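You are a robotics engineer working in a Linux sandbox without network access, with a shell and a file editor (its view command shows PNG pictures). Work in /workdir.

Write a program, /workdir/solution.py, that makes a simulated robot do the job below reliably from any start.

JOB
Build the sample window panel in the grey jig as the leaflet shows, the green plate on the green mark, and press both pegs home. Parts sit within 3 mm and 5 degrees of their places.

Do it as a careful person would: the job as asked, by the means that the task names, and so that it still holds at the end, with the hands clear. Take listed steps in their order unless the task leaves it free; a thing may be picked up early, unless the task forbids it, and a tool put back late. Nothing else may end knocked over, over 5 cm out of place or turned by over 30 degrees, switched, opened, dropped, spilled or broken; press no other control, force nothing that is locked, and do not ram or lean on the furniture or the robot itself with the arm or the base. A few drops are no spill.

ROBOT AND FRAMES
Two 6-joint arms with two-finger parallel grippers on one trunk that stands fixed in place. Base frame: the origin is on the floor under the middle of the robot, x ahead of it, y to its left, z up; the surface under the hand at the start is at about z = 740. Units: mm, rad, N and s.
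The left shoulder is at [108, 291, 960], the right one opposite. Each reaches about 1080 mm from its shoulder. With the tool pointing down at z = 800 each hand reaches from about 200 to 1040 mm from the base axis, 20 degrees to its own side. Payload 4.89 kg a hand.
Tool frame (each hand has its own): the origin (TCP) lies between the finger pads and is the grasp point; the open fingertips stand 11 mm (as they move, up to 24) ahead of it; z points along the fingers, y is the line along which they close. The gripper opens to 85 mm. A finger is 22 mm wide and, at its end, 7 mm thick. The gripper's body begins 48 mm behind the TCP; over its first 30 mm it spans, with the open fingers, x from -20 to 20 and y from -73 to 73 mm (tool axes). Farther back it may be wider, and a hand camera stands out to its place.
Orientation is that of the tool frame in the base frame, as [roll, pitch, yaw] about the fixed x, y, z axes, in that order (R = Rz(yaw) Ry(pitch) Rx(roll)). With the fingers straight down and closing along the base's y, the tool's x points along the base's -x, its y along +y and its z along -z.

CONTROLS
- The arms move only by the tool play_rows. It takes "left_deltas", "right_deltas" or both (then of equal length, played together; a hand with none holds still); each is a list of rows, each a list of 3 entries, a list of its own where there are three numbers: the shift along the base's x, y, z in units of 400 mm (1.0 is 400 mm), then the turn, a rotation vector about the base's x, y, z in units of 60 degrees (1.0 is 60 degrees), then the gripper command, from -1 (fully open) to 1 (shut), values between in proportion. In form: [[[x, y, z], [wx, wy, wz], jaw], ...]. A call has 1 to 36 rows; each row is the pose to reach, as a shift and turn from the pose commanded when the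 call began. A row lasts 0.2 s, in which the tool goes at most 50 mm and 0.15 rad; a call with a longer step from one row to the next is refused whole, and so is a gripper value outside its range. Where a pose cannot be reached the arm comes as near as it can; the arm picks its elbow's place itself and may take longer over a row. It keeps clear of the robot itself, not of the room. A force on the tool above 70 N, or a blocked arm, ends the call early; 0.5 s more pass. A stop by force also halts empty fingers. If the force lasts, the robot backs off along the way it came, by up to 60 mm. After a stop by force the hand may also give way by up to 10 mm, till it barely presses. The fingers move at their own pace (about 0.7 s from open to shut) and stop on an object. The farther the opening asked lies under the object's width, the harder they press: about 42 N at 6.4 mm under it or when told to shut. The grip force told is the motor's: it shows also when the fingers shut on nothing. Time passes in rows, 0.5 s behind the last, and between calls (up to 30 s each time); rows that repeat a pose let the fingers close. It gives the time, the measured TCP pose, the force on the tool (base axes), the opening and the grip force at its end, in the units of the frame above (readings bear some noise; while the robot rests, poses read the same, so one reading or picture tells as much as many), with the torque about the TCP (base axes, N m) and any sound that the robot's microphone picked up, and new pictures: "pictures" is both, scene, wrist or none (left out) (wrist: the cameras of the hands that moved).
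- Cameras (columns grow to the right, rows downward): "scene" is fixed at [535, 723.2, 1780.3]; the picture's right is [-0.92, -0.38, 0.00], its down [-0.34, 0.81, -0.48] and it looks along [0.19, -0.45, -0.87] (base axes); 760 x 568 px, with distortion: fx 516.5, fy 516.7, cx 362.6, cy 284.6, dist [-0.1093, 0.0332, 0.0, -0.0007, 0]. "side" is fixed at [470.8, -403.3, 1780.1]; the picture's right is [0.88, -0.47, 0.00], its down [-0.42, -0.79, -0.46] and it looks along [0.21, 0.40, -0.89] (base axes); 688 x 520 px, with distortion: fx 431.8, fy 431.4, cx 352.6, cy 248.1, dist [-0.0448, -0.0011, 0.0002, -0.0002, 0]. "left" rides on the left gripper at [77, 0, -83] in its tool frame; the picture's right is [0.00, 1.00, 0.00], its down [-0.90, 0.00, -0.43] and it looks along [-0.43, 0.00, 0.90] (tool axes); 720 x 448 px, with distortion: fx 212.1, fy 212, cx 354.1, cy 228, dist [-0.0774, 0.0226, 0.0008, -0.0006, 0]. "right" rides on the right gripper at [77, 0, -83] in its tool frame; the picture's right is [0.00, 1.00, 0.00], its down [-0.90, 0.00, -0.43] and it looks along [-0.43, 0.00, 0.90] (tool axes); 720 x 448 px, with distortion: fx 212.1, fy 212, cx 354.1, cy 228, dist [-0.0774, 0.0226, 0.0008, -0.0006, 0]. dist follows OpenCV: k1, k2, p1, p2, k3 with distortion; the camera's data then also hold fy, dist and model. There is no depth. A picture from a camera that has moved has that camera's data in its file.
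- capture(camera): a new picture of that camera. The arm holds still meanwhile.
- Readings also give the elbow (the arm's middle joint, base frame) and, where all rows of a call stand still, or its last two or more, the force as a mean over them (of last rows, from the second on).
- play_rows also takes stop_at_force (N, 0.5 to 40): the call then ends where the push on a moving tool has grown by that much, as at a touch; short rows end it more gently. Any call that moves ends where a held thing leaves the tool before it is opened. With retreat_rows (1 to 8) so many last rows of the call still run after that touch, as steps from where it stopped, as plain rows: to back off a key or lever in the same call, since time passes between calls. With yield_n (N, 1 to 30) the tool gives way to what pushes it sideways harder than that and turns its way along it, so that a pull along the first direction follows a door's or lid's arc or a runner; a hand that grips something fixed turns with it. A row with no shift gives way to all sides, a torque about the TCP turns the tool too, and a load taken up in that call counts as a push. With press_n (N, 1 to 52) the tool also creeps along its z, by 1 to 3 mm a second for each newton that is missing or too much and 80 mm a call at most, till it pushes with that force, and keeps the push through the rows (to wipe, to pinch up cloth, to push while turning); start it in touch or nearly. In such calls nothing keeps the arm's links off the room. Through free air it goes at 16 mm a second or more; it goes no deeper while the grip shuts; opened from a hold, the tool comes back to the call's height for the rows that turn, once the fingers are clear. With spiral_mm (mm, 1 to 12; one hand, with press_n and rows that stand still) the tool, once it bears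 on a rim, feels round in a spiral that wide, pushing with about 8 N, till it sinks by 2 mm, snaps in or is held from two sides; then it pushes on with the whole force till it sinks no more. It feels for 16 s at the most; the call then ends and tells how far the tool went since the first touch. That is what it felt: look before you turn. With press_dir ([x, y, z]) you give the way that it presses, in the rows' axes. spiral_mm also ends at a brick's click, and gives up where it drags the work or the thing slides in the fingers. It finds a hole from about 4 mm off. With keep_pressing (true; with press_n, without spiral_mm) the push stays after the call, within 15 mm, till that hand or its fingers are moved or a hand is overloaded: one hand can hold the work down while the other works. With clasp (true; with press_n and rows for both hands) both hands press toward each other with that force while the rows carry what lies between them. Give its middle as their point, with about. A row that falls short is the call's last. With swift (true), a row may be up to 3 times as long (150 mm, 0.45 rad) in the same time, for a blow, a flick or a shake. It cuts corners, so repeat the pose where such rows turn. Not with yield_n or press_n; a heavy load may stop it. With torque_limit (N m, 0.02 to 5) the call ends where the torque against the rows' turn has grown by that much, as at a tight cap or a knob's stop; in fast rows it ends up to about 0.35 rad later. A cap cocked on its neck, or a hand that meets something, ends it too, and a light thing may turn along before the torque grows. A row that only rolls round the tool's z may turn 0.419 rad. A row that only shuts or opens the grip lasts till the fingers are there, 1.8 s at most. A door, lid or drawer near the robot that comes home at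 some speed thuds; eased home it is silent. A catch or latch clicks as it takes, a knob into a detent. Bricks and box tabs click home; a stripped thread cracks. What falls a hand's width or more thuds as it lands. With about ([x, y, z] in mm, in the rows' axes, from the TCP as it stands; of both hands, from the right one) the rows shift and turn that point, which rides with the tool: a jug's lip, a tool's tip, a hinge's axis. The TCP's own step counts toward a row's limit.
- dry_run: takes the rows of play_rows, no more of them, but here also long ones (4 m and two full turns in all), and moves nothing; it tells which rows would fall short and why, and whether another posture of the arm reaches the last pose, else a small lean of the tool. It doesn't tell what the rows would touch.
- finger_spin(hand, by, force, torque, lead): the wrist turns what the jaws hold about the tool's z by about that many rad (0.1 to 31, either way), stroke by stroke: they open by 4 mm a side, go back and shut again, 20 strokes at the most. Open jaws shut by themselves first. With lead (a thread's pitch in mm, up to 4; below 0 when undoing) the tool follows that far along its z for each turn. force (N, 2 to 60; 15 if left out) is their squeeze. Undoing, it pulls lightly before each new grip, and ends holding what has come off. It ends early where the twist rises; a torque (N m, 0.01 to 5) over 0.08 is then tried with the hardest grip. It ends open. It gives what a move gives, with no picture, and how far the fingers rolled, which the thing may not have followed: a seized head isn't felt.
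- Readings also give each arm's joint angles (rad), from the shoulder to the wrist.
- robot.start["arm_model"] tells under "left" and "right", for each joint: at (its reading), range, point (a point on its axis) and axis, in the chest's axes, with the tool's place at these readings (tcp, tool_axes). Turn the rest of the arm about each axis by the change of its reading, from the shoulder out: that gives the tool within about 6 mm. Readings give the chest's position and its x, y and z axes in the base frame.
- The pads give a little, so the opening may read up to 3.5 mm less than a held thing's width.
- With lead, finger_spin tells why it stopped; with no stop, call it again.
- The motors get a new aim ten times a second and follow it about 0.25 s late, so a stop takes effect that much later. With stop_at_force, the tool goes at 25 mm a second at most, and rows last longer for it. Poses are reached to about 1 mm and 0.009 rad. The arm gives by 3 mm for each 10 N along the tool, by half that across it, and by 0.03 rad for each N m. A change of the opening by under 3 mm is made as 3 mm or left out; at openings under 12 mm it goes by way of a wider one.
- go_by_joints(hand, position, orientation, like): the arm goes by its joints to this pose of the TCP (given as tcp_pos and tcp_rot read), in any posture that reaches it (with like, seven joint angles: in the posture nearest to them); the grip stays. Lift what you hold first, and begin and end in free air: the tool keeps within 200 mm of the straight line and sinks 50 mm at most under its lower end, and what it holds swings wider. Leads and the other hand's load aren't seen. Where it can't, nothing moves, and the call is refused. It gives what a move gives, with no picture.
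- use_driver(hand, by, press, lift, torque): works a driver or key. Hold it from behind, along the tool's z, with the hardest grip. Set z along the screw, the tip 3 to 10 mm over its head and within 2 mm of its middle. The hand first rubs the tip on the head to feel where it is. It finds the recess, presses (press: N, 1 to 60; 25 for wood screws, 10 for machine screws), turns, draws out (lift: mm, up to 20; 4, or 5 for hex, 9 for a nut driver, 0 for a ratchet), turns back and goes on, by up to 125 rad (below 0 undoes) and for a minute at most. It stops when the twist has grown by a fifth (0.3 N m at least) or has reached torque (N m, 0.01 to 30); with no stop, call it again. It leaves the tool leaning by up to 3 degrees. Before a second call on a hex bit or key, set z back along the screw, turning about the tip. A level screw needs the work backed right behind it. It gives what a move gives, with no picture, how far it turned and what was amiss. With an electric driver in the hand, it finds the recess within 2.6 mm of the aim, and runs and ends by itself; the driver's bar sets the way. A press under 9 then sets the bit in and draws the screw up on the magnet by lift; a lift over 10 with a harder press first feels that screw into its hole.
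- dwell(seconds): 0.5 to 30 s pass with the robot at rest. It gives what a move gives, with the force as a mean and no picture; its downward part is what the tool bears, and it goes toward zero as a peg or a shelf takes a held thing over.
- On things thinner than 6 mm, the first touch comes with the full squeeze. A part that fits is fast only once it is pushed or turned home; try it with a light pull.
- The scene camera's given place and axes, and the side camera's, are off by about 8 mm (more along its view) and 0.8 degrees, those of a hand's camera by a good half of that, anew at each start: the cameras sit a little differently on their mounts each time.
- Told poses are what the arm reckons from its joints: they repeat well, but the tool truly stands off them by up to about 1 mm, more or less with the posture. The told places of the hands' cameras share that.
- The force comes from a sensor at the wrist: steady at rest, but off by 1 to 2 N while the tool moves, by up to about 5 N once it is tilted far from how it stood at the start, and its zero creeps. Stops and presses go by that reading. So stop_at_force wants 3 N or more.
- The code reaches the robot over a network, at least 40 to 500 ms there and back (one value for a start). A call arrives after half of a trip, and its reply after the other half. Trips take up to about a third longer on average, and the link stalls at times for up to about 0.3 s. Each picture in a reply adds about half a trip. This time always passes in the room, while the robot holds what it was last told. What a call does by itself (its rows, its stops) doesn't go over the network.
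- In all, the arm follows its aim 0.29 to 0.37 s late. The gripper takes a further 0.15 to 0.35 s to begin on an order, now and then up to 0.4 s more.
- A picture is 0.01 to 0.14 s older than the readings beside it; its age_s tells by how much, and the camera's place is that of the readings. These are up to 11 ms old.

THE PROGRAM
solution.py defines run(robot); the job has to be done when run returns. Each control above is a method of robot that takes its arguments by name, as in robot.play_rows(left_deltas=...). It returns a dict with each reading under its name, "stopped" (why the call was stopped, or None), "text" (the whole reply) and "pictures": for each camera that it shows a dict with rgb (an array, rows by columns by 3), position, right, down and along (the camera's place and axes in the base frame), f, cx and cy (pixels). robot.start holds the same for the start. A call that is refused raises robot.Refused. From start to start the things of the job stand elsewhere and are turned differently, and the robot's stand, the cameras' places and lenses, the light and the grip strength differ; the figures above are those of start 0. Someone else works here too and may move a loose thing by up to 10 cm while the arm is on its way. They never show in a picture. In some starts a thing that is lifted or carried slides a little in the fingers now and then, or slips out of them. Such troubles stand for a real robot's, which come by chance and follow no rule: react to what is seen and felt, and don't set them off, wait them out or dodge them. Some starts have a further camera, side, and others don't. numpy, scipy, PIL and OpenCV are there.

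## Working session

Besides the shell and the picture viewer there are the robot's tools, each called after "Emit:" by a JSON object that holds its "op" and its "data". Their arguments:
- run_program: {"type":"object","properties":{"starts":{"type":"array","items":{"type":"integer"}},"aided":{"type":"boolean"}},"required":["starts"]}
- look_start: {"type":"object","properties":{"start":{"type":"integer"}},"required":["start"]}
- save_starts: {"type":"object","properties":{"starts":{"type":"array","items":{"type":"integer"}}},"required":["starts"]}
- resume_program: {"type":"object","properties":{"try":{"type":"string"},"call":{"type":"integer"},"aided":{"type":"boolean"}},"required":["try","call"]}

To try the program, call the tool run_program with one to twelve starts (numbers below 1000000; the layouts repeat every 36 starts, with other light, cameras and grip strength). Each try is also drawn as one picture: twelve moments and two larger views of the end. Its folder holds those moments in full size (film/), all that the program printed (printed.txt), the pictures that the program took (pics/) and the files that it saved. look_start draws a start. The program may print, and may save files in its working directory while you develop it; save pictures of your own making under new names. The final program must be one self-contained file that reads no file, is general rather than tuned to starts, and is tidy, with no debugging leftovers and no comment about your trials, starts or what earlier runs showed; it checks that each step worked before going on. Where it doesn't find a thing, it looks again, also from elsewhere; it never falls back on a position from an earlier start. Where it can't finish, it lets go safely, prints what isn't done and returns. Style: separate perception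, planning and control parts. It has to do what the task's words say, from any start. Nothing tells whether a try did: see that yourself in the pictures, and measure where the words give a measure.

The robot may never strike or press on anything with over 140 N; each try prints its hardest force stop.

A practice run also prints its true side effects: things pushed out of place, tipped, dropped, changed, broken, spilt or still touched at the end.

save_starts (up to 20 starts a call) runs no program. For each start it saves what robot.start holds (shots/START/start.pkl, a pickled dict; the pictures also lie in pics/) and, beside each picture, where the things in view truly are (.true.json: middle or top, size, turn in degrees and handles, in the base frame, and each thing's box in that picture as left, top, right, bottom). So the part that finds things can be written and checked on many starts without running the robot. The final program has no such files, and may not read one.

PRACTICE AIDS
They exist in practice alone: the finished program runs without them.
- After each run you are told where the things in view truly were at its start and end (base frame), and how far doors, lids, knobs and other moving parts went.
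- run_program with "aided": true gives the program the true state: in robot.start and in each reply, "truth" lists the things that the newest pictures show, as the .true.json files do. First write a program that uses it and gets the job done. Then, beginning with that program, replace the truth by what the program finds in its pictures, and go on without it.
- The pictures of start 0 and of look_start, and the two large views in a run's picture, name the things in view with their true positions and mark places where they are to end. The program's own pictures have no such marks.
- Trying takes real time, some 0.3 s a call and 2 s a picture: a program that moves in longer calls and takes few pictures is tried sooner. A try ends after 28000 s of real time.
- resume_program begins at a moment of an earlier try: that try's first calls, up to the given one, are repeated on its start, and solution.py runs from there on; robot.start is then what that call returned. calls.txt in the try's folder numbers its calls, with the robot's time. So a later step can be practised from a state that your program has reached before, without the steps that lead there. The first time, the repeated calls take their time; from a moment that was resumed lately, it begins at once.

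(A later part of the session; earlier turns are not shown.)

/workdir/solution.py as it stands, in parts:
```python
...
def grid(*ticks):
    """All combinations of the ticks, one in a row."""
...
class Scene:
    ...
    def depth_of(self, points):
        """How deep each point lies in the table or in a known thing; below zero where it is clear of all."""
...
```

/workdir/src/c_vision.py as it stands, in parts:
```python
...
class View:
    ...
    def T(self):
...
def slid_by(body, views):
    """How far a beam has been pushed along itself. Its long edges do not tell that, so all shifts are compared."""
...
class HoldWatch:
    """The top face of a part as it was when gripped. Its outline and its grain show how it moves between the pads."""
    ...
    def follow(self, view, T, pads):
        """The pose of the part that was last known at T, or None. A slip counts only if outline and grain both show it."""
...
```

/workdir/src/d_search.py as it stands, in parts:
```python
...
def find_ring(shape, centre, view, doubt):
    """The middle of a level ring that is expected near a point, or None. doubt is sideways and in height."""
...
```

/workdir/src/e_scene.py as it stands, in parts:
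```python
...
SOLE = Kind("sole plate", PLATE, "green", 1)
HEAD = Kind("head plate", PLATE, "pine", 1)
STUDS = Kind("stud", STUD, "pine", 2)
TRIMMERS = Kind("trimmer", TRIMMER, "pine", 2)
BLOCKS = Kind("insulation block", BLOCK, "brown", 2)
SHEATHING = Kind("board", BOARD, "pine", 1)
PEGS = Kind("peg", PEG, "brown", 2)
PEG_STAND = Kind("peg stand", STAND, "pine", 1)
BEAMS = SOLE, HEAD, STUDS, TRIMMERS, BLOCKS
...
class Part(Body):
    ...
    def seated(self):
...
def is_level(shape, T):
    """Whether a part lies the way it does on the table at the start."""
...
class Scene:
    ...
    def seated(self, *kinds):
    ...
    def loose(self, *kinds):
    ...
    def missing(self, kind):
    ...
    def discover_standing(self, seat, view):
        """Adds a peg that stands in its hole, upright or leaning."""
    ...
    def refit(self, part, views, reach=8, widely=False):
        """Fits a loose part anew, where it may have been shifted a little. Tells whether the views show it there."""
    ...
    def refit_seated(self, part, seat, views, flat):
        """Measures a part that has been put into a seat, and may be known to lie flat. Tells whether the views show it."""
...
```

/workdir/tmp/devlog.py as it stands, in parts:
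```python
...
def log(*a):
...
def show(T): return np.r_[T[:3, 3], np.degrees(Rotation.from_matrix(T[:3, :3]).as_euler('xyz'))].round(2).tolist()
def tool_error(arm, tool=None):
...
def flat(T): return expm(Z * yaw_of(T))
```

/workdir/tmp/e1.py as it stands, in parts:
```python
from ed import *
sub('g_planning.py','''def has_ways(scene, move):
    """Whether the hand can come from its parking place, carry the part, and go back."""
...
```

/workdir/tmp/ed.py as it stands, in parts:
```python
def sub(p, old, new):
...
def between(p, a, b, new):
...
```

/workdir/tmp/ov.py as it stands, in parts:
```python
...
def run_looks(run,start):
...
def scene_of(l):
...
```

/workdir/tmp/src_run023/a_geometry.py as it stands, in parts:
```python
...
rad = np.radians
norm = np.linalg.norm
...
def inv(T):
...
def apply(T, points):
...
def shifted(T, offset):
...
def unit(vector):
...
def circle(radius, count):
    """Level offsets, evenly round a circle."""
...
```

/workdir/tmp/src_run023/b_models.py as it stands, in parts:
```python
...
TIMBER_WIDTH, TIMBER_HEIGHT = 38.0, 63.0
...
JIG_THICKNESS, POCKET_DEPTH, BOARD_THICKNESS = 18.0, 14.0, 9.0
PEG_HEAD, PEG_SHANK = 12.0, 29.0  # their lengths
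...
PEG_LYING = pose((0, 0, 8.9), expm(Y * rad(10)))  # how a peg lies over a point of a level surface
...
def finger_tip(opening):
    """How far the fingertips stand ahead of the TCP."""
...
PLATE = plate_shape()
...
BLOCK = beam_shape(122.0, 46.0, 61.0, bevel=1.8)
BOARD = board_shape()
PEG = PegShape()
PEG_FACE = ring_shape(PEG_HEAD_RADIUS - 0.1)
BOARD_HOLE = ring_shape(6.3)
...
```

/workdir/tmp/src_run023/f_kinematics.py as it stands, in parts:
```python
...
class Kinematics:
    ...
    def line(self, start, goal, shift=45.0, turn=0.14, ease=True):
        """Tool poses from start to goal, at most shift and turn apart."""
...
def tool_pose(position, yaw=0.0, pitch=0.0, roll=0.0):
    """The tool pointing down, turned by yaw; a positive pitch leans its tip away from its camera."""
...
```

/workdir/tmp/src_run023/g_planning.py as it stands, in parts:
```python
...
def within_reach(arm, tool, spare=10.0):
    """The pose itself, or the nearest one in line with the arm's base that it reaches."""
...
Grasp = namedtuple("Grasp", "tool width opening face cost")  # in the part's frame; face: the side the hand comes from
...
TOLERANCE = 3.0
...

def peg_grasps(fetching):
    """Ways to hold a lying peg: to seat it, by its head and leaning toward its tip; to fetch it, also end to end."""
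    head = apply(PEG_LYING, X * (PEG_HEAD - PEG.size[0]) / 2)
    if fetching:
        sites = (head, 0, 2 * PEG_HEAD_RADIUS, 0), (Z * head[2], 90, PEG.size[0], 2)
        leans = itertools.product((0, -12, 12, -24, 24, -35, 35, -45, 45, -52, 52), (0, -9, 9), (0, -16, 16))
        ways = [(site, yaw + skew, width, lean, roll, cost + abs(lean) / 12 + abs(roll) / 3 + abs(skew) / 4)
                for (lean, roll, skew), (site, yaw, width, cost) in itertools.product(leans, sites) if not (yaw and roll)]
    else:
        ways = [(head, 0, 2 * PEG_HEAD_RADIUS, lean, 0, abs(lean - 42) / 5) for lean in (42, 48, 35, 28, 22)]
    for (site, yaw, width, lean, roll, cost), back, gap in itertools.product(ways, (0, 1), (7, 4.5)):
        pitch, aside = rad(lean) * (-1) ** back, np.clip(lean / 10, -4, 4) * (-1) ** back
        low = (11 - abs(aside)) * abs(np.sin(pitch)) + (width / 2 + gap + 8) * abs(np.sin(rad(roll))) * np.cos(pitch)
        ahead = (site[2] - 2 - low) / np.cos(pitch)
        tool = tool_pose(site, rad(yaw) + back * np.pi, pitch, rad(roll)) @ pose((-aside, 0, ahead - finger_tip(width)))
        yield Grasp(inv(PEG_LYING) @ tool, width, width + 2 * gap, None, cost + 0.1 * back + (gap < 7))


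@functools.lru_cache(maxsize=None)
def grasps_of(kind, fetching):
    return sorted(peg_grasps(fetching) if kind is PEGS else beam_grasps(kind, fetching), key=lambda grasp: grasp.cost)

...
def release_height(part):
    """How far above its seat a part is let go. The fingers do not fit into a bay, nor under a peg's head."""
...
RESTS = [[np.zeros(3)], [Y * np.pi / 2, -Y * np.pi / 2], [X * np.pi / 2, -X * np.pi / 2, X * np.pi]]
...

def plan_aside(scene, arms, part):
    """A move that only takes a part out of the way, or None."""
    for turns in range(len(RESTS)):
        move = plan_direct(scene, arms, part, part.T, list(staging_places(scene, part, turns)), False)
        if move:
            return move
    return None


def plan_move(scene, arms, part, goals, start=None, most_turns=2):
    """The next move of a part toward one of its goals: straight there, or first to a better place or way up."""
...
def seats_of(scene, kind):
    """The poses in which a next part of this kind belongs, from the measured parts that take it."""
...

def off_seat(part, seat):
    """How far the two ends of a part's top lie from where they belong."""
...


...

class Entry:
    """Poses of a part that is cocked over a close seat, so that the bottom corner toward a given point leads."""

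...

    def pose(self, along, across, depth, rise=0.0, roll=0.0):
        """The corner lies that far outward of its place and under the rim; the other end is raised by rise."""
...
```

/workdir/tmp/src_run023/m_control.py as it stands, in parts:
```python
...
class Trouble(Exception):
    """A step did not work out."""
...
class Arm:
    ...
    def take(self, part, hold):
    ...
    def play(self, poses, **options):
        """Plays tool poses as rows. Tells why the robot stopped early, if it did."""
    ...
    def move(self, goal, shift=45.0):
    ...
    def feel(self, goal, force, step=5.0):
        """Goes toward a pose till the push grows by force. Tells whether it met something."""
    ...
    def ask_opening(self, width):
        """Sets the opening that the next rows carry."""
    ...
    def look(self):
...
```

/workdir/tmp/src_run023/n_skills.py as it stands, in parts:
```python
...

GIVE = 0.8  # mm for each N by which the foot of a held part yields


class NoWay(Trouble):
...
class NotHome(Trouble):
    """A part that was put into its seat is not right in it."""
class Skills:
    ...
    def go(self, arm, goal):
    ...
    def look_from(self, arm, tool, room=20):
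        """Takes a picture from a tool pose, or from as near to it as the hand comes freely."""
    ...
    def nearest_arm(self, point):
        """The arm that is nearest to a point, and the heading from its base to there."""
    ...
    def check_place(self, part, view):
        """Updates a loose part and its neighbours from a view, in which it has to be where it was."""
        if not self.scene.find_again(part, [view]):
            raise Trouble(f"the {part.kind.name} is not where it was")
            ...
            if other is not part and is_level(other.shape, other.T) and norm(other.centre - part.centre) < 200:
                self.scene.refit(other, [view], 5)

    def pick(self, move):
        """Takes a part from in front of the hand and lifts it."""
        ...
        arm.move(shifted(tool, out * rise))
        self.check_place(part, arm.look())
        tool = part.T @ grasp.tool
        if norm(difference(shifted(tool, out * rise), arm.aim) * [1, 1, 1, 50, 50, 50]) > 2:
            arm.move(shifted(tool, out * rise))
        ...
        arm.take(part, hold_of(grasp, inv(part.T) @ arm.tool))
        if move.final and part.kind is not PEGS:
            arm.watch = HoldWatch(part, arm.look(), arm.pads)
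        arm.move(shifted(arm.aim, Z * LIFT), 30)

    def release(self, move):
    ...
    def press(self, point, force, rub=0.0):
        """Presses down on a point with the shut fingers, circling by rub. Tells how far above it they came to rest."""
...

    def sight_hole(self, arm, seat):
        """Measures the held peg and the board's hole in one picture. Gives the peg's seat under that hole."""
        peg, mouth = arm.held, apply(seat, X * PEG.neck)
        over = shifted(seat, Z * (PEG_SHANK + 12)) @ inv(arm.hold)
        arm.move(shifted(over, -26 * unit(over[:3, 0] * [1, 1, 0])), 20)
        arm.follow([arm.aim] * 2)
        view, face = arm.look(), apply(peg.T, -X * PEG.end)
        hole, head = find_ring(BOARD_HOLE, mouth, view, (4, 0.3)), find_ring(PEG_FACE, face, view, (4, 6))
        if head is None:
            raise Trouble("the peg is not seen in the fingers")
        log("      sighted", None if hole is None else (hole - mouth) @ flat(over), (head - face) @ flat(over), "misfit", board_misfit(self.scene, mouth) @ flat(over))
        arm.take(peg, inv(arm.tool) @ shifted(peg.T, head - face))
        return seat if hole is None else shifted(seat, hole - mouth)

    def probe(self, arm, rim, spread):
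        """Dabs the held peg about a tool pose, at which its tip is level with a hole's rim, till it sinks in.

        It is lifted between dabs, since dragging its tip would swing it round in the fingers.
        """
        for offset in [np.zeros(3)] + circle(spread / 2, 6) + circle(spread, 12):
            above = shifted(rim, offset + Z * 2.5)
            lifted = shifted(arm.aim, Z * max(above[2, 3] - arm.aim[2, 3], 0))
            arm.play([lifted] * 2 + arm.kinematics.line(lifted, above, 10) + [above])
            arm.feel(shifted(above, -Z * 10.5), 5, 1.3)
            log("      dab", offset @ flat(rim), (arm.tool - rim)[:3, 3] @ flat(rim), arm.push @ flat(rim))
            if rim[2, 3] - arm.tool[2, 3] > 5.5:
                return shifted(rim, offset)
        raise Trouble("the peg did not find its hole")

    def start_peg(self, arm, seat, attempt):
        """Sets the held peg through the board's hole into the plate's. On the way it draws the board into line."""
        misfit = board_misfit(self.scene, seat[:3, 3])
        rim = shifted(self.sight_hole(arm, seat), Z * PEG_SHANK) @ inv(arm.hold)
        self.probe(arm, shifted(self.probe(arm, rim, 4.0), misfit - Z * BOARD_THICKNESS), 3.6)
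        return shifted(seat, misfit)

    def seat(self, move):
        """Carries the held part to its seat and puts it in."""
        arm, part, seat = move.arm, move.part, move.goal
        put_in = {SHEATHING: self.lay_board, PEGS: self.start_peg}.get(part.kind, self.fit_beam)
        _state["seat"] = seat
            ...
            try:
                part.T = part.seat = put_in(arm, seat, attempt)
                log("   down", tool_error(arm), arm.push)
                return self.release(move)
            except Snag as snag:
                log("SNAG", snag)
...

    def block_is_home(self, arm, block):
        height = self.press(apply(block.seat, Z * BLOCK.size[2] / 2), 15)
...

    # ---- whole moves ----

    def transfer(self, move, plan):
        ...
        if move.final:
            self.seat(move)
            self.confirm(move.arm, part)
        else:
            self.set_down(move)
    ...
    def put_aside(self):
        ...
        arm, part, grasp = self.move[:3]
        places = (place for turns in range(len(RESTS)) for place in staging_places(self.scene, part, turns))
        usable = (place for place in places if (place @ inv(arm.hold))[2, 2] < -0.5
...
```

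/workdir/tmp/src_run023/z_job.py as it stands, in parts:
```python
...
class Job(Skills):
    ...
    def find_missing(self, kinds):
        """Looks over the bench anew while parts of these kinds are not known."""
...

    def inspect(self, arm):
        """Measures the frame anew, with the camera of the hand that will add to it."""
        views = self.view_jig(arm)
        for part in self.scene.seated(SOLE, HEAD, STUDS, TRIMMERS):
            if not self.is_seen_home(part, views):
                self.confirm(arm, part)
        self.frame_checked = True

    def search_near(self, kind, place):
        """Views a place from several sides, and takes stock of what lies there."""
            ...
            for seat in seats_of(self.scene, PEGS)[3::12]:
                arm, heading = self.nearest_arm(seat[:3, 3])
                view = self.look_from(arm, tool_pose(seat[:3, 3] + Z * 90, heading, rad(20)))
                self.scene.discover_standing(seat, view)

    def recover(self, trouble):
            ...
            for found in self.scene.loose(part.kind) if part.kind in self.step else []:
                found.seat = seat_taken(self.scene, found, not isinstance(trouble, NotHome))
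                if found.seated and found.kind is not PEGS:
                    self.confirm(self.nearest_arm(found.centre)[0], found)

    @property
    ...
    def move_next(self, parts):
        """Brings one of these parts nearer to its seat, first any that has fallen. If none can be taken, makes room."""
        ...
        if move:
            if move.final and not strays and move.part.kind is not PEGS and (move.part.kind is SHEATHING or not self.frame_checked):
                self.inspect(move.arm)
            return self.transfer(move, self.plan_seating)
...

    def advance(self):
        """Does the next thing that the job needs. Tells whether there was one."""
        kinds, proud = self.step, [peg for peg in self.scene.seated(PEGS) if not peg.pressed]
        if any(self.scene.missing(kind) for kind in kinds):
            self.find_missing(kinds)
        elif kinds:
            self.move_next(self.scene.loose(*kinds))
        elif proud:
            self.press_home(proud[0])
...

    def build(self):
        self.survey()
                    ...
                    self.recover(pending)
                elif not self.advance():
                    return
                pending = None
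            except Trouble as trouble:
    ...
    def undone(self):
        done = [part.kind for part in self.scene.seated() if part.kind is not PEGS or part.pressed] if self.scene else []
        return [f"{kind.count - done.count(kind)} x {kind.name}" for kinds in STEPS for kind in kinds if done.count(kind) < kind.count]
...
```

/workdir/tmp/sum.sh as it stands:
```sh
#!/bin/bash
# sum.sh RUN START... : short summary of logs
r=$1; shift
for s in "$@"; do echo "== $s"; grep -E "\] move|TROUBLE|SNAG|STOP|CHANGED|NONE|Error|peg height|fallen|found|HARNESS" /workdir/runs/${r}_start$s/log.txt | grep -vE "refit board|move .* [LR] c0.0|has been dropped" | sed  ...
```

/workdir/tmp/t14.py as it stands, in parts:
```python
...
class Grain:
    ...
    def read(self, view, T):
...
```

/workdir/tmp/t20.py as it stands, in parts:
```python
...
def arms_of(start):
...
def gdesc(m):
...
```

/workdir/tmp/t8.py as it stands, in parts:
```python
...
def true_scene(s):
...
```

```bash
cd /workdir/tmp && cat > e31.py <<'EOF'
from ed import *
between('g_planning.py','def peg_grasps(fetching):','@functools.lru_cache(maxsize=None)\ndef grasps_of','''def peg_grasps(fetching):
    """Ways to hold a lying peg. To seat it: by its head, so leaning that the camera will look down on it.

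    To fetch it, it may also be held from the other side, or end to end.
    """
    head, thickness = apply(PEG_LYING, X * (PEG_HEAD - PEG.size[0]) / 2), PEG.size[1]
    ways = [(head, 0, thickness, lean, 0, abs(lean - 42) / 5) for lean in (42, 48, 35, 28, 22)]
    if fetching:
        sites = [(head, 0, thickness, 0)] + [((0, y, head[2]), 90, PEG.size[0], 2 + abs(y) / 3) for y in (0, -5, 5)]
        leans = itertools.product((0, -12, 12, -24, 24, -35, 35, -45, 45, -52, 52), (0, -9, 9), (0, -16, 16))
        ways = [(site, yaw + skew, width, lean, roll, cost + abs(lean) / 12 + abs(roll) / 3 + abs(skew) / 4)
                for (lean, roll, skew), (site, yaw, width, cost) in itertools.product(leans, sites) if not (yaw and roll)]
    for (site, yaw, width, lean, roll, cost), back, gap in itertools.product(ways, range(1 + fetching), (7, 4.5)):
        pitch, aside = rad(lean) * (-1) ** back, np.clip(lean / 10, -4, 4) * (-1) ** back
        low = (11 - abs(aside)) * abs(np.sin(pitch)) + (width / 2 + gap + 8) * abs(np.sin(rad(roll))) * np.cos(pitch)
        ahead = (site[2] - 2 - low) / np.cos(pitch)
        tool = tool_pose(site, rad(yaw) + back * np.pi, pitch, rad(roll)) @ pose((-aside, 0, ahead - finger_tip(width)))
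        yield Grasp(inv(PEG_LYING) @ tool, width, width + 2 * gap, None, cost + 0.1 * back + (gap < 7))


''')
between('g_planning.py','def off_seat(part, seat):','class Entry:','''def ends_of(shape, T):
    """Two points toward the ends of a beam's top, or a peg's head and tip."""
    x, _, z = shape.size / 2
    return apply(T, [(-x, 0, 0), (x, 0, 0)] if shape is PEG else [(25 - x, 0, z), (x - 25, 0, z)])


def off_seat(part, seat):
    """How far the two ends of a part lie from where they belong."""
    return ends_of(part.shape, part.T) - ends_of(part.shape, seat)


def seat_taken(scene, part, partly):
    """The free seat in which a part lies, or None. With partly, it may be cocked in there and not right down."""
    depth = {PLATE: POCKET_DEPTH, PEG: PEG_SHANK - 3, BOARD: 0}.get(part.shape, TIMBER_HEIGHT)
    leeway = [7, 7, depth - 4] if partly and depth else TOLERANCE
    return next((seat for seat in seats_of(scene, part.kind) if (np.abs(off_seat(part, seat)) < leeway).all()), None)


def board_shift(scene, shift):
    """As much of a shift as one hole of the board can make. A first peg leaves it little play lengthwise."""
    axes = scene.seated(SHEATHING)[0].T[:3, :3]
    return axes @ (shift @ axes * [0.3 if scene.seated(PEGS) else 1, 1, 0])


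def board_misfit(scene, hole):
    """How far the board has to be drawn to bring one of its holes over the plate's."""
    return board_shift(scene, min((plate.centre - hole for plate in scene.seated(SOLE, HEAD)), key=norm))


def dab_pattern(spread):
    """Level offsets at which to feel for a hole, from the middle outward."""
    return [np.zeros(3)] + circle(spread / 2, 6) + circle(spread, 12)


''')
sub('g_planning.py','''def plan_aside(scene, arms, part):
    """A move that only takes a part out of the way, or None."""
    for turns in range(len(RESTS)):''','''def rests_of(part):
    return range(1 if part.kind is PEGS else len(RESTS))


def plan_aside(scene, arms, part):
    """A move that only takes a part out of the way, or None."""
    for turns in rests_of(part):''')

# ---- skills ----
sub('n_skills.py','''        self.check_place(part, arm.look())
        tool = part.T @ grasp.tool
        if norm(''','''        if self.check_place(part, arm.look()) > 12:
            raise Trouble(f"the {part.kind.name} has been moved")
        tool = part.T @ grasp.tool
        if norm(''')
sub('n_skills.py','''        """Updates a loose part and its neighbours from a view, in which it has to be where it was."""
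        if not''','''        """Updates a loose part and its neighbours from a view, which has to show it. Tells how far off it was."""
        before = part.centre
        if not''')
sub('n_skills.py','''                self.scene.refit(other, [view], 5)
''','''                self.scene.refit(other, [view], 5)
        return norm(part.centre - before)
''')
sub('n_skills.py','''        if move.final and part.kind is not PEGS:
            arm.watch = HoldWatch(part, arm.look(), arm.pads)
''','''        if part.kind is not PEGS and (move.final or is_level(part.shape, move.start)):
            view = arm.look()
            if part.kind in BEAMS and abs(slid_by(part, [view])) > 12:
                self.release(move)
                raise Trouble(f"the {part.kind.name} has been moved")
            arm.watch = HoldWatch(part, view, arm.pads) if move.final else None
''')
between('n_skills.py','    def sight_hole(self, arm, seat):','    def seat(self, move):','''    def sight_hole(self, arm, seat):
        """Measures the held peg and the board's hole in one picture. Gives the peg's seat under that hole."""
        peg, mouth = arm.held, apply(seat, X * PEG.neck)
        over = shifted(seat, Z * (PEG_SHANK + 12)) @ inv(arm.hold)
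        arm.move(shifted(over, -26 * unit(over[:3, 0] * [1, 1, 0])), 20)
        arm.follow([arm.aim] * 2)
        view, face = arm.look(), apply(peg.T, -X * PEG.end)
        hole, head = find_ring(BOARD_HOLE, mouth, view, (4, 0.3)), find_ring(PEG_FACE, face, view, (4, 4))
        if head is None:
            raise Trouble("the peg is not seen in the fingers")
        log("      sighted", None if hole is None else (hole - mouth) @ flat(over), (head - face) @ flat(over), "misfit", board_misfit(self.scene, mouth) @ flat(over))
        sight = head - view.eye
        arm.take(peg, inv(arm.tool) @ shifted(peg.T, view.eye + sight * (face - view.eye)[2] / sight[2] - face))
        return seat if hole is None else shifted(seat, hole - mouth)

    def dab(self, arm, tool, reach):
        """Lowers the held peg through a tool pose till it bears. Tells how far under that pose it came to rest.

        It is lifted first, since dragging its tip would swing it round in the fingers.
        """
        above = shifted(tool, Z * 2.5)
        lifted = shifted(arm.aim, Z * max(above[2, 3] - arm.aim[2, 3], 0))
        arm.play([lifted] * 2 + arm.kinematics.line(lifted, above, 10) + [above])
        arm.feel(shifted(tool, -Z * reach), 5, 1.3)
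        log("      dab", (arm.tool - tool)[:3, 3] @ flat(tool), arm.push @ flat(tool))
        return tool[2, 3] - arm.tool[2, 3]

    def peg_takes(self, arm, tool):
        """Whether the held peg goes into the plate's hole from a tool pose at which it stands on the plate."""
        if self.dab(arm, tool, 7) < 1.3:
            return False
        arm.feel(shifted(tool, -Z * 13), 18, 1.5)
        log("      firm", (arm.tool - tool)[:3, 3] @ flat(tool), arm.push @ flat(tool))
        return tool[2, 3] - arm.tool[2, 3] > 2.8

    def start_peg(self, arm, seat, attempt):
        """Sets the held peg through the board's hole into the plate's. On the way it draws the board into line."""
        board, misfit = self.scene.seated(SHEATHING)[0], board_misfit(self.scene, seat[:3, 3])
        rim = shifted(self.sight_hole(arm, seat), Z * (PEG_SHANK + 3)) @ inv(arm.hold)
        beside = 12 * unit((board.centre - seat[:3, 3]) * [1, 1, 0])
        rim = shifted(rim, -Z * self.dab(arm, shifted(rim, beside), 12))
        through = next((offset for offset in dab_pattern(4.0) if self.dab(arm, shifted(rim, offset), 8) > 5.5), None)
        if through is None:
            raise Trouble("the peg did not find the board's hole")
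        on_plate = shifted(rim, through + misfit - Z * PLATE_UNDER_RIM)
        for offset in dab_pattern(4.4):
            if self.peg_takes(arm, shifted(on_plate, board_shift(self.scene, offset))):
                return shifted(seat, misfit)
        raise Trouble("the peg did not find the plate's hole")

''')
sub('n_skills.py','GIVE = 0.8  # mm for each N by which the foot of a held part yields\n','GIVE = 0.8  # mm for each N by which the foot of a held part yields\nPLATE_UNDER_RIM = BOARD_THICKNESS + 1.5  # how far a peg sinks from the board\'s top till it stands on the plate\n')
sub('n_skills.py','''        """Carries the held part to its seat and puts it in."""''','''        """Carries the held part to its seat, puts it in and lets it go. Gives the seat as it was found."""''')
sub('n_skills.py','''                part.T = part.seat = put_in(arm, seat, attempt)
                log("   down", tool_error(arm), arm.push)
                return self.release(move)
''','''                part.T = seat = put_in(arm, seat, attempt)
                log("   down", tool_error(arm), arm.push)
                self.release(move)
                return seat
''')
between('n_skills.py','    def block_is_home(self, arm, block):','    # ---- whole moves ----','''    def block_is_home(self, arm, block, seat):
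        height = self.press(apply(seat, Z * BLOCK.size[2] / 2), 15)
        log("   block height", round(height, 1))
        block.T = shifted(seat, Z * height)
        return abs(height) < TOLERANCE

    def view_hole(self, seat):
        arm, heading = self.nearest_arm(seat[:3, 3])
        arm.ask_opening(85)
        return self.look_from(arm, tool_pose(seat[:3, 3] + Z * 90, heading, rad(10)))

    def peg_is_home(self, arm, peg, seat):
        """Presses a peg right down if it stands upright in its hole. One that binds is worked loose with a circling press."""
        face = apply(seat, -X * PEG.end)
        head = find_ring(PEG_FACE, face + Z * release_height(peg), self.view_hole(seat), (4, 8))
        log("   peg stands", None if head is None else head - face)
        if head is None or norm((head - face)[:2]) > 7:
            return False
        for force, rub in ((45, 0), (25, 3), (50, 0)):
            height = self.press(face, force, rub)
            log("   peg height", round(height, 1))
            peg.T = shifted(seat, Z * height)
            if abs(height) < 2 and not rub:
                return True
        return False

    def view_jig(self, arm):
        """Two pictures of the jig, from far enough apart to tell heights well."""
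        arm.ask_opening(85)
        far = within_reach(arm, self.scene.jig.T @ tool_pose((120, 55, 160), pitch=rad(-20)))
        return [self.look_from(arm, tool) for tool in (shifted(far, (-90, -110, 0)), far)]

    def is_seen_home(self, part, seat, views, felt_down=False):
        """Measures a part in its seat. Unless an end stands clearly proud, it is taken to lie flat in there."""
        if not felt_down and self.scene.refit_seated(part, seat, views, False) and off_seat(part, seat)[:, 2].max() > 2.5:
            log("   proud", off_seat(part, seat).ravel())
            return False
        seen = self.scene.refit_seated(part, seat, views, True)
        log("   seated at", seen, show(inv(self.scene.jig.T) @ part.T), off_seat(part, seat).ravel())
        return seen and np.abs(off_seat(part, seat)).max() < TOLERANCE

    def timber_is_home(self, arm, part, seat):
        """Measures a beam or the board, closer if in doubt. One that seems to stand proud is pressed down and felt."""
        if self.is_seen_home(part, seat, [arm.look()]) or self.is_seen_home(part, seat, self.view_jig(arm)):
            return True
        proud = off_seat(part, seat)[:, 2]
        for _ in range(3 if proud.max() > 2.5 else 0):
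            heights = [self.press(end, 20) for end in ends_of(part.shape, seat)[np.argsort(-proud)]]
            log("   felt heights", np.round(heights, 1))
            if np.abs(heights).max() < 2:
                return self.is_seen_home(part, seat, self.view_jig(arm), felt_down=True)
        return False

    def confirm(self, arm, part, seat):
        """Makes sure that a part lies right in a seat."""
        self.part, part.seat = part, None
        if not {BLOCKS: self.block_is_home, PEGS: self.peg_is_home}.get(part.kind, self.timber_is_home)(arm, part, seat):
            raise NotHome(f"the {part.kind.name} is not home")
        part.seat = seat

''')
sub('n_skills.py','''            self.seat(move)
            self.confirm(move.arm, part)
''','''            self.confirm(move.arm, part, self.seat(move))
''')
sub('n_skills.py','for turns in range(len(RESTS)) for place','for turns in rests_of(part) for place')

# ---- job ----
between('z_job.py','    def inspect(self, arm):','    def search_near(','''    def inspect(self, arm):
        """Measures anew what the next part will go on, with the camera of the hand that will add it."""
        views = self.view_jig(arm)
        for part in self.scene.seated(SHEATHING) or self.scene.seated(SOLE, HEAD, STUDS, TRIMMERS):
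            if not self.is_seen_home(part, part.seat, views, part.kind is SHEATHING) and not self.scene.seated(PEGS):
                self.confirm(arm, part, part.seat)
        self.frame_checked = True

''')
sub('z_job.py','''                arm, heading = self.nearest_arm(seat[:3, 3])
                view = self.look_from(arm, tool_pose(seat[:3, 3] + Z * 90, heading, rad(20)))
                self.scene.discover_standing(seat, view)
''','''                self.scene.discover_standing(seat, self.view_hole(seat))
''')
sub('z_job.py','''                found.seat = seat_taken(self.scene, found, not isinstance(trouble, NotHome))
                if found.seated and found.kind is not PEGS:
                    self.confirm(self.nearest_arm(found.centre)[0], found)
''','''                seat = seat_taken(self.scene, found, not isinstance(trouble, NotHome))
                if seat is not None:
                    self.confirm(self.nearest_arm(found.centre)[0], found, seat)
''')
sub('z_job.py','''            if move.final and not strays and move.part.kind is not PEGS and (move.part.kind is SHEATHING or not self.frame_checked):
''','''            if move.final and not strays and (move.part.kind in (SHEATHING, PEGS) or not self.frame_checked):
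''')
between('z_job.py','    def advance(self):','    def build(self):','''    def advance(self):
        """Does the next thing that the job needs."""
        if any(self.scene.missing(kind) for kind in self.step):
            self.find_missing(self.step)
        else:
            self.move_next(self.scene.loose(*self.step))

''')
sub('z_job.py','''                elif not self.advance():
                    return
                pending = None''','''                elif self.step:
                    self.advance()
                else:
                    return
                pending = None''')
sub('z_job.py','''[part.kind for part in self.scene.seated() if part.kind is not PEGS or part.pressed] if''','''[part.kind for part in self.scene.seated()] if''')
EOF
python3 e31.py && cd .. && ./build.sh tmp/devlog.py && python3 tmp/lint.py; cd tmp; (python3 t21.py plan > t21_plan.txt &  python3 t21.py map 0 > t21_m0.txt & python3 t21.py map 1 > t21_m1.txt & wait); cat t21_plan.txt t21_m0.txt t21_m1.txt; nproc
```

```text
undefined {}
unknown attrs {'arm': 1778, 'goal': 1784, 'final': 2039, 'face': 1299, 'width': 1324, 'grasp': 1743, 'cost': 2271, 'SIDEWAYS': 581, '_replace': 2056, 'GRAIN_STEPS': 591, 'start': 1336}
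unused []
long lines 12 lines 2322
0 L0.0 L*0.0 R0.0 (2s) | L0.0 L*0.0 L0.0 (2s) |
1 L0.0 L1.4 (0s) | L*0.0 L0.0 L*0.1 R0.0 (5s) |
2 L0.0 L*0.1 R0.0 (2s) | L0.0 L*0.0 L0.0 (3s) |
3 L0.0 L*0.0 R0.0 (4s) | L2.8 L*0.0 R2.8 (2s) |
4 L2.8 L*0.1 R0.0 (1s) | L0.0 L1.4 (1s) |
5 L0.0 L1.4 (0s) | L0.0 L0.0 (1s) |
6 L4.0 L*0.1 R0.0 (3s) | L0.0 L0.0 (1s) |
7 L0.0 L*0.0 R0.0 (1s) | L0.0 L0.0 (1s) |
8 L0.0 L*0.1 R0.0 (1s) | L0.0 L1.4 (1s) |
9 L0.0 L*6.1 R0.0 (2s) | L*0.0 R0.0 L*6.0 L0.0 (4s) |
10 L0.0 L*0.0 L0.0 (3s) | L*1.1 L0.0 L*2.0 R0.0 (3s) |
11 L0.0 L0.0 (0s) | L0.0 L*0.1 R0.0 (3s) |
12 L1.4 L2.8 (1s) | L0.0 L*1.0 L0.0 (1s) |
13 L0.0 L0.0 (0s) | L4.0 L*1.0 R0.0 (1s) |
14 L0.0 L1.4 (1s) | L1.4 L*0.0 L0.0 (1s) |
15 L0.0 L0.0 (1s) | L0.0 L2.8 (1s) |
16 L0.0 L0.0 (0s) | L1.0 L*0.0 L0.0 (2s) |
17 L0.0 L1.4 (1s) | L0.0 L*1.0 R0.0 (1s) |
18 L*0.0 L0.0 L*0.0 L0.0 (2s) | L0.0 L*0.0 L0.0 (3s) |
19 L4.0 L*8.3 L0.0 (2s) | L0.0 L*8.4 R0.0 (2s) |
20 L0.0 L1.4 (1s) | L1.4 L*1.0 R0.0 (2s) |
21 L0.0 L*8.8 R0.0 (3s) | L0.0 L1.4 (1s) |
22 L*6.8 L0.0 FAIL (1s) | L0.0 L*0.1 R0.0 (4s) |
23 L0.0 L0.0 (0s) | L0.0 L*0.0 R0.0 (3s) |
24 L0.0 L0.0 (0s) | L0.0 L1.0 (1s) |
25 L0.0 L*4.1 R0.0 (1s) | L1.4 L*4.0 L0.0 (1s) |
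26 L0.0 L0.0 (1s) | L0.0 L*0.0 R0.0 (1s) |
27 L0.0 L*0.0 R0.0 (2s) | L0.0 L0.0 (0s) |
28 L0.0 L*4.9 L0.0 (2s) | L0.0 L*4.9 R0.0 (3s) |
29 L0.0 L*0.0 R0.0 (2s) | L*1.1 L0.0 L*2.0 L0.0 (9s) |
30 L0.0 L*0.0 R0.0 (1s) | L0.0 L0.0 (0s) |
31 L0.0 L0.0 (1s) | L*0.0 L0.0 L*0.0 R0.0 (3s) |
32 L0.0 L*2.1 R0.0 (1s) | L0.0 L*1.1 L0.0 (3s) |
33 L0.0 L*1.0 R0.0 (1s) | L0.0 L1.4 (0s) |
34 L*4.0 L0.0 L*4.9 R0.0 (3s) | L*4.0 L0.0 L*4.9 L0.0 (3s) |
35 L0.0 L0.0 (0s) | L0.0 L*1.0 R0.0 (1s) |
22 [188. 488.] [918. 648.] [20, 40, 60, 80, 100, 120, 220, 240, 280, 300]
9 [141. 400.] [821. 360.] [0, 20, 40, 60, 120, 140, 160, 180, 200, 220, 240, 300, 320, 340]
21 [232. 146.] [962. 156.] [140, 160, 180, 200, 220]
2
```

```bash
cd /workdir/tmp && cat > t28.py <<'EOF'
__name__='x'; exec(open('t20.py').read())
for s,c in ((22,563),(9,420)):
    L=run_looks('023',s); l=L[-1]; sc=scene_of(l); arms=arms_of(s)
    for p in sc.loose(PEGS,PEG_STAND): print(s,l['call'],p.kind.name,show(inv(sc.jig.T)@p.T),show(p.T))
    for p in sc.loose(PEGS):
        t=time.time(); m=plan_move(sc,arms,p,seats_of(sc,PEGS)); print('  ',m and gdesc(m),round(time.time()-t,1))
EOF
python3 t28.py; ./sum.sh 023 22 9 | tail -50
```

```text
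22 685 peg stand [174.2  427.41  -4.     0.     0.    89.76] [903.25 589.57 754.56   0.     0.    89.87]
22 685 peg [  -4.26   69.83   80.9     0.     10.   -158.07] [ 725.5   231.63  839.46    0.     10.   -157.96]
   L c0.0 (s-7 p52 r0 d11) 0.1
9 563 peg stand [174.13 425.1   -4.    -0.     0.    89.94] [855.61 385.24 753.36   0.     0.    89.78]
9 563 peg [138.96 400.88  -9.1   -0.    10.    60.33] [820.37 361.12 748.26  -0.    10.    60.17]
   L* c7.7 (s1 p10 r-10 d17) 0.9
== 22
[58] watch 1.6 1.8 [-0.2 -0.3 5.4 10.3] [-0.2 -0.3 5.3 11.5] CHANGED
[86] watch 1.9 1.9 [ 1. 0.1 0.7 -12.3] [ 1. -0. 0.5 -13.3] CHANGED
[125] watch 2.0 2.0 [-0.8 -0.1 0. 12. ] [-0.8 -0.1 0.2 18.8] CHANGED
[203] move trimmer L c7.8 (s18 p-24 r0 d16) [949.9 71.7 772.0 0.0 0.0 95.7]
[287] move insulation block R* c0.0 (s0 p0 r0 d28) [888.4 -366.7 771.0 0.0 0.0 80.9]
[308] watch 1.9 1.9 [ 1.7 1.9 -0.2 -3.3] [ 1.7 1.7 -0.6 10.6] CHANGED
[332] watch 1.7 1.7 [ 2.8 0. 0.3 -7.7] [ 2.8 -0.2 -1.9 10.4] CHANGED
[349] TROUBLE the trimmer is not home
[383] watch 1.4 1.6 [-1.1 1. 10. -0.2] [-0.9 2.3 1.6 13.5] CHANGED
[399] move peg L* c2.0 (s1 p10 r-10 d17) [917.8 650.3 749.4 -0.0 10.0 -28.2]
[405] HARNESS DROP 2 3 [786.3 536.4 864.5 0.0 9.7 -38.2]
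[471] TROUBLE the peg did not find its hole
[473] STOP stopped in row 22 (left hand): the held thing left the tool; the commanded pose is now the measured one
[473] TROUBLE the peg has slipped out of the fingers
[517] TROUBLE no hand can take the peg
[541] move peg L* c6.8 (s-19 p-35 r7 d10) [1086.9 536.7 749.4 0.0 10.0 -137.7]
[547] HARNESS DROP 2 12 [642.6 172.7 864.0 0.2 10.2 -148.1]
[563] TROUBLE the peg is not where it was
[579] TROUBLE the peg is not where it was
[594] TROUBLE the peg is not where it was
[609] TROUBLE the peg is not where it was
[624] TROUBLE the peg is not where it was
[639] TROUBLE the peg is not where it was
[654] TROUBLE the peg is not where it was
[670] TROUBLE the peg is not where it was
[685] TROUBLE the peg is not where it was
== 9
[66] move sole plate L c6.6 (s36 p-24 r0 d28) [1028.0 391.6 770.8 0.0 0.0 118.9]
[74] watch 1.7 1.7 [-1. 2. 3.1 5.1] [-1. 2. 3.1 5.1] CHANGED
[123] watch 1.9 1.9 [ 1.6 -0.1 0.4 -9.9] [ 1.6 -0. -0.2 -0.4] CHANGED
[135] move stud R c2.5 (s0 p0 r0 d16) [666.7 194.8 770.8 0.0 0.0 -175.5]
[340] HARNESS DROP 2 9 [678.1 -63.5 906.2 0.2 0.1 82.1]
[352] found board [678.6 -117.6 824.8 0.0 0.0 65.2]
[399] TROUBLE no hand can take the peg
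[412] TROUBLE no hand can take the peg
[424] TROUBLE no hand can take the peg
[436] TROUBLE no hand can take the peg
[449] TROUBLE no hand can take the peg
[461] TROUBLE no hand can take the peg
[473] TROUBLE no hand can take the peg
[486] TROUBLE no hand can take the peg
[498] TROUBLE no hand can take the peg
[510] TROUBLE no hand can take the peg
[523] TROUBLE no hand can take the peg
[535] TROUBLE no hand can take the peg
[547] TROUBLE no hand can take the peg
[563] TROUBLE no hand can take the peg
```

```bash
cd /workdir/tmp && cat > t29.py <<'EOF'
__name__='x'; exec(open('t8.py').read())
worst=[]
for s in range(36):
    sc,arms=true_scene(s)
    for p in list(sc.parts):
        sc.parts.remove(p); low,high=p.shape.boxes[:,:1],p.shape.boxes[:,1:]
        d=sc.depth_of(apply(p.T,(low+(high-low)*grid(*[[.25,.5,.75]]*3)).reshape(-1,3))); sc.parts.append(p)
        worst.append((d.max(),np.mean(d>1),s,p.kind.name))
for w in sorted(worst,reverse=True)[:8]: print(w)
EOF
python3 t29.py; cd ..; sed -n '/def survey/,/def find_missing/p' solution.py | tail -8
```

```text
(np.float64(4.492600694457451), np.float64(0.12962962962962962), 9, 'peg')
(np.float64(-0.5005722723423834), np.float64(0.0), 22, 'peg')
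(np.float64(-0.7360805594482505), np.float64(0.0), 9, 'peg stand')
(np.float64(-3.6447383868764973), np.float64(0.0), 35, 'peg')
(np.float64(-3.6447383868764973), np.float64(0.0), 35, 'peg')
(np.float64(-3.6447383868764973), np.float64(0.0), 34, 'peg')
(np.float64(-3.6447383868764973), np.float64(0.0), 34, 'peg')
(np.float64(-3.6447383868764973), np.float64(0.0), 33, 'peg')
            arm.set_error(jig.T @ inv(seen.T))
            views += own + [self.look_from(arm, listed_pose(entry, jig.T)) for entry in BENCH_VIEWS[arm.side]]
        for kind in (SHEATHING, STUDS, SOLE, HEAD, TRIMMERS, BLOCKS, PEG_STAND):
            self.scene.discover(kind, views)
        for part in self.scene.parts:
            self.scene.refit(part, nearest_views(views, part), 4)

    def find_missing(self, kinds):
```

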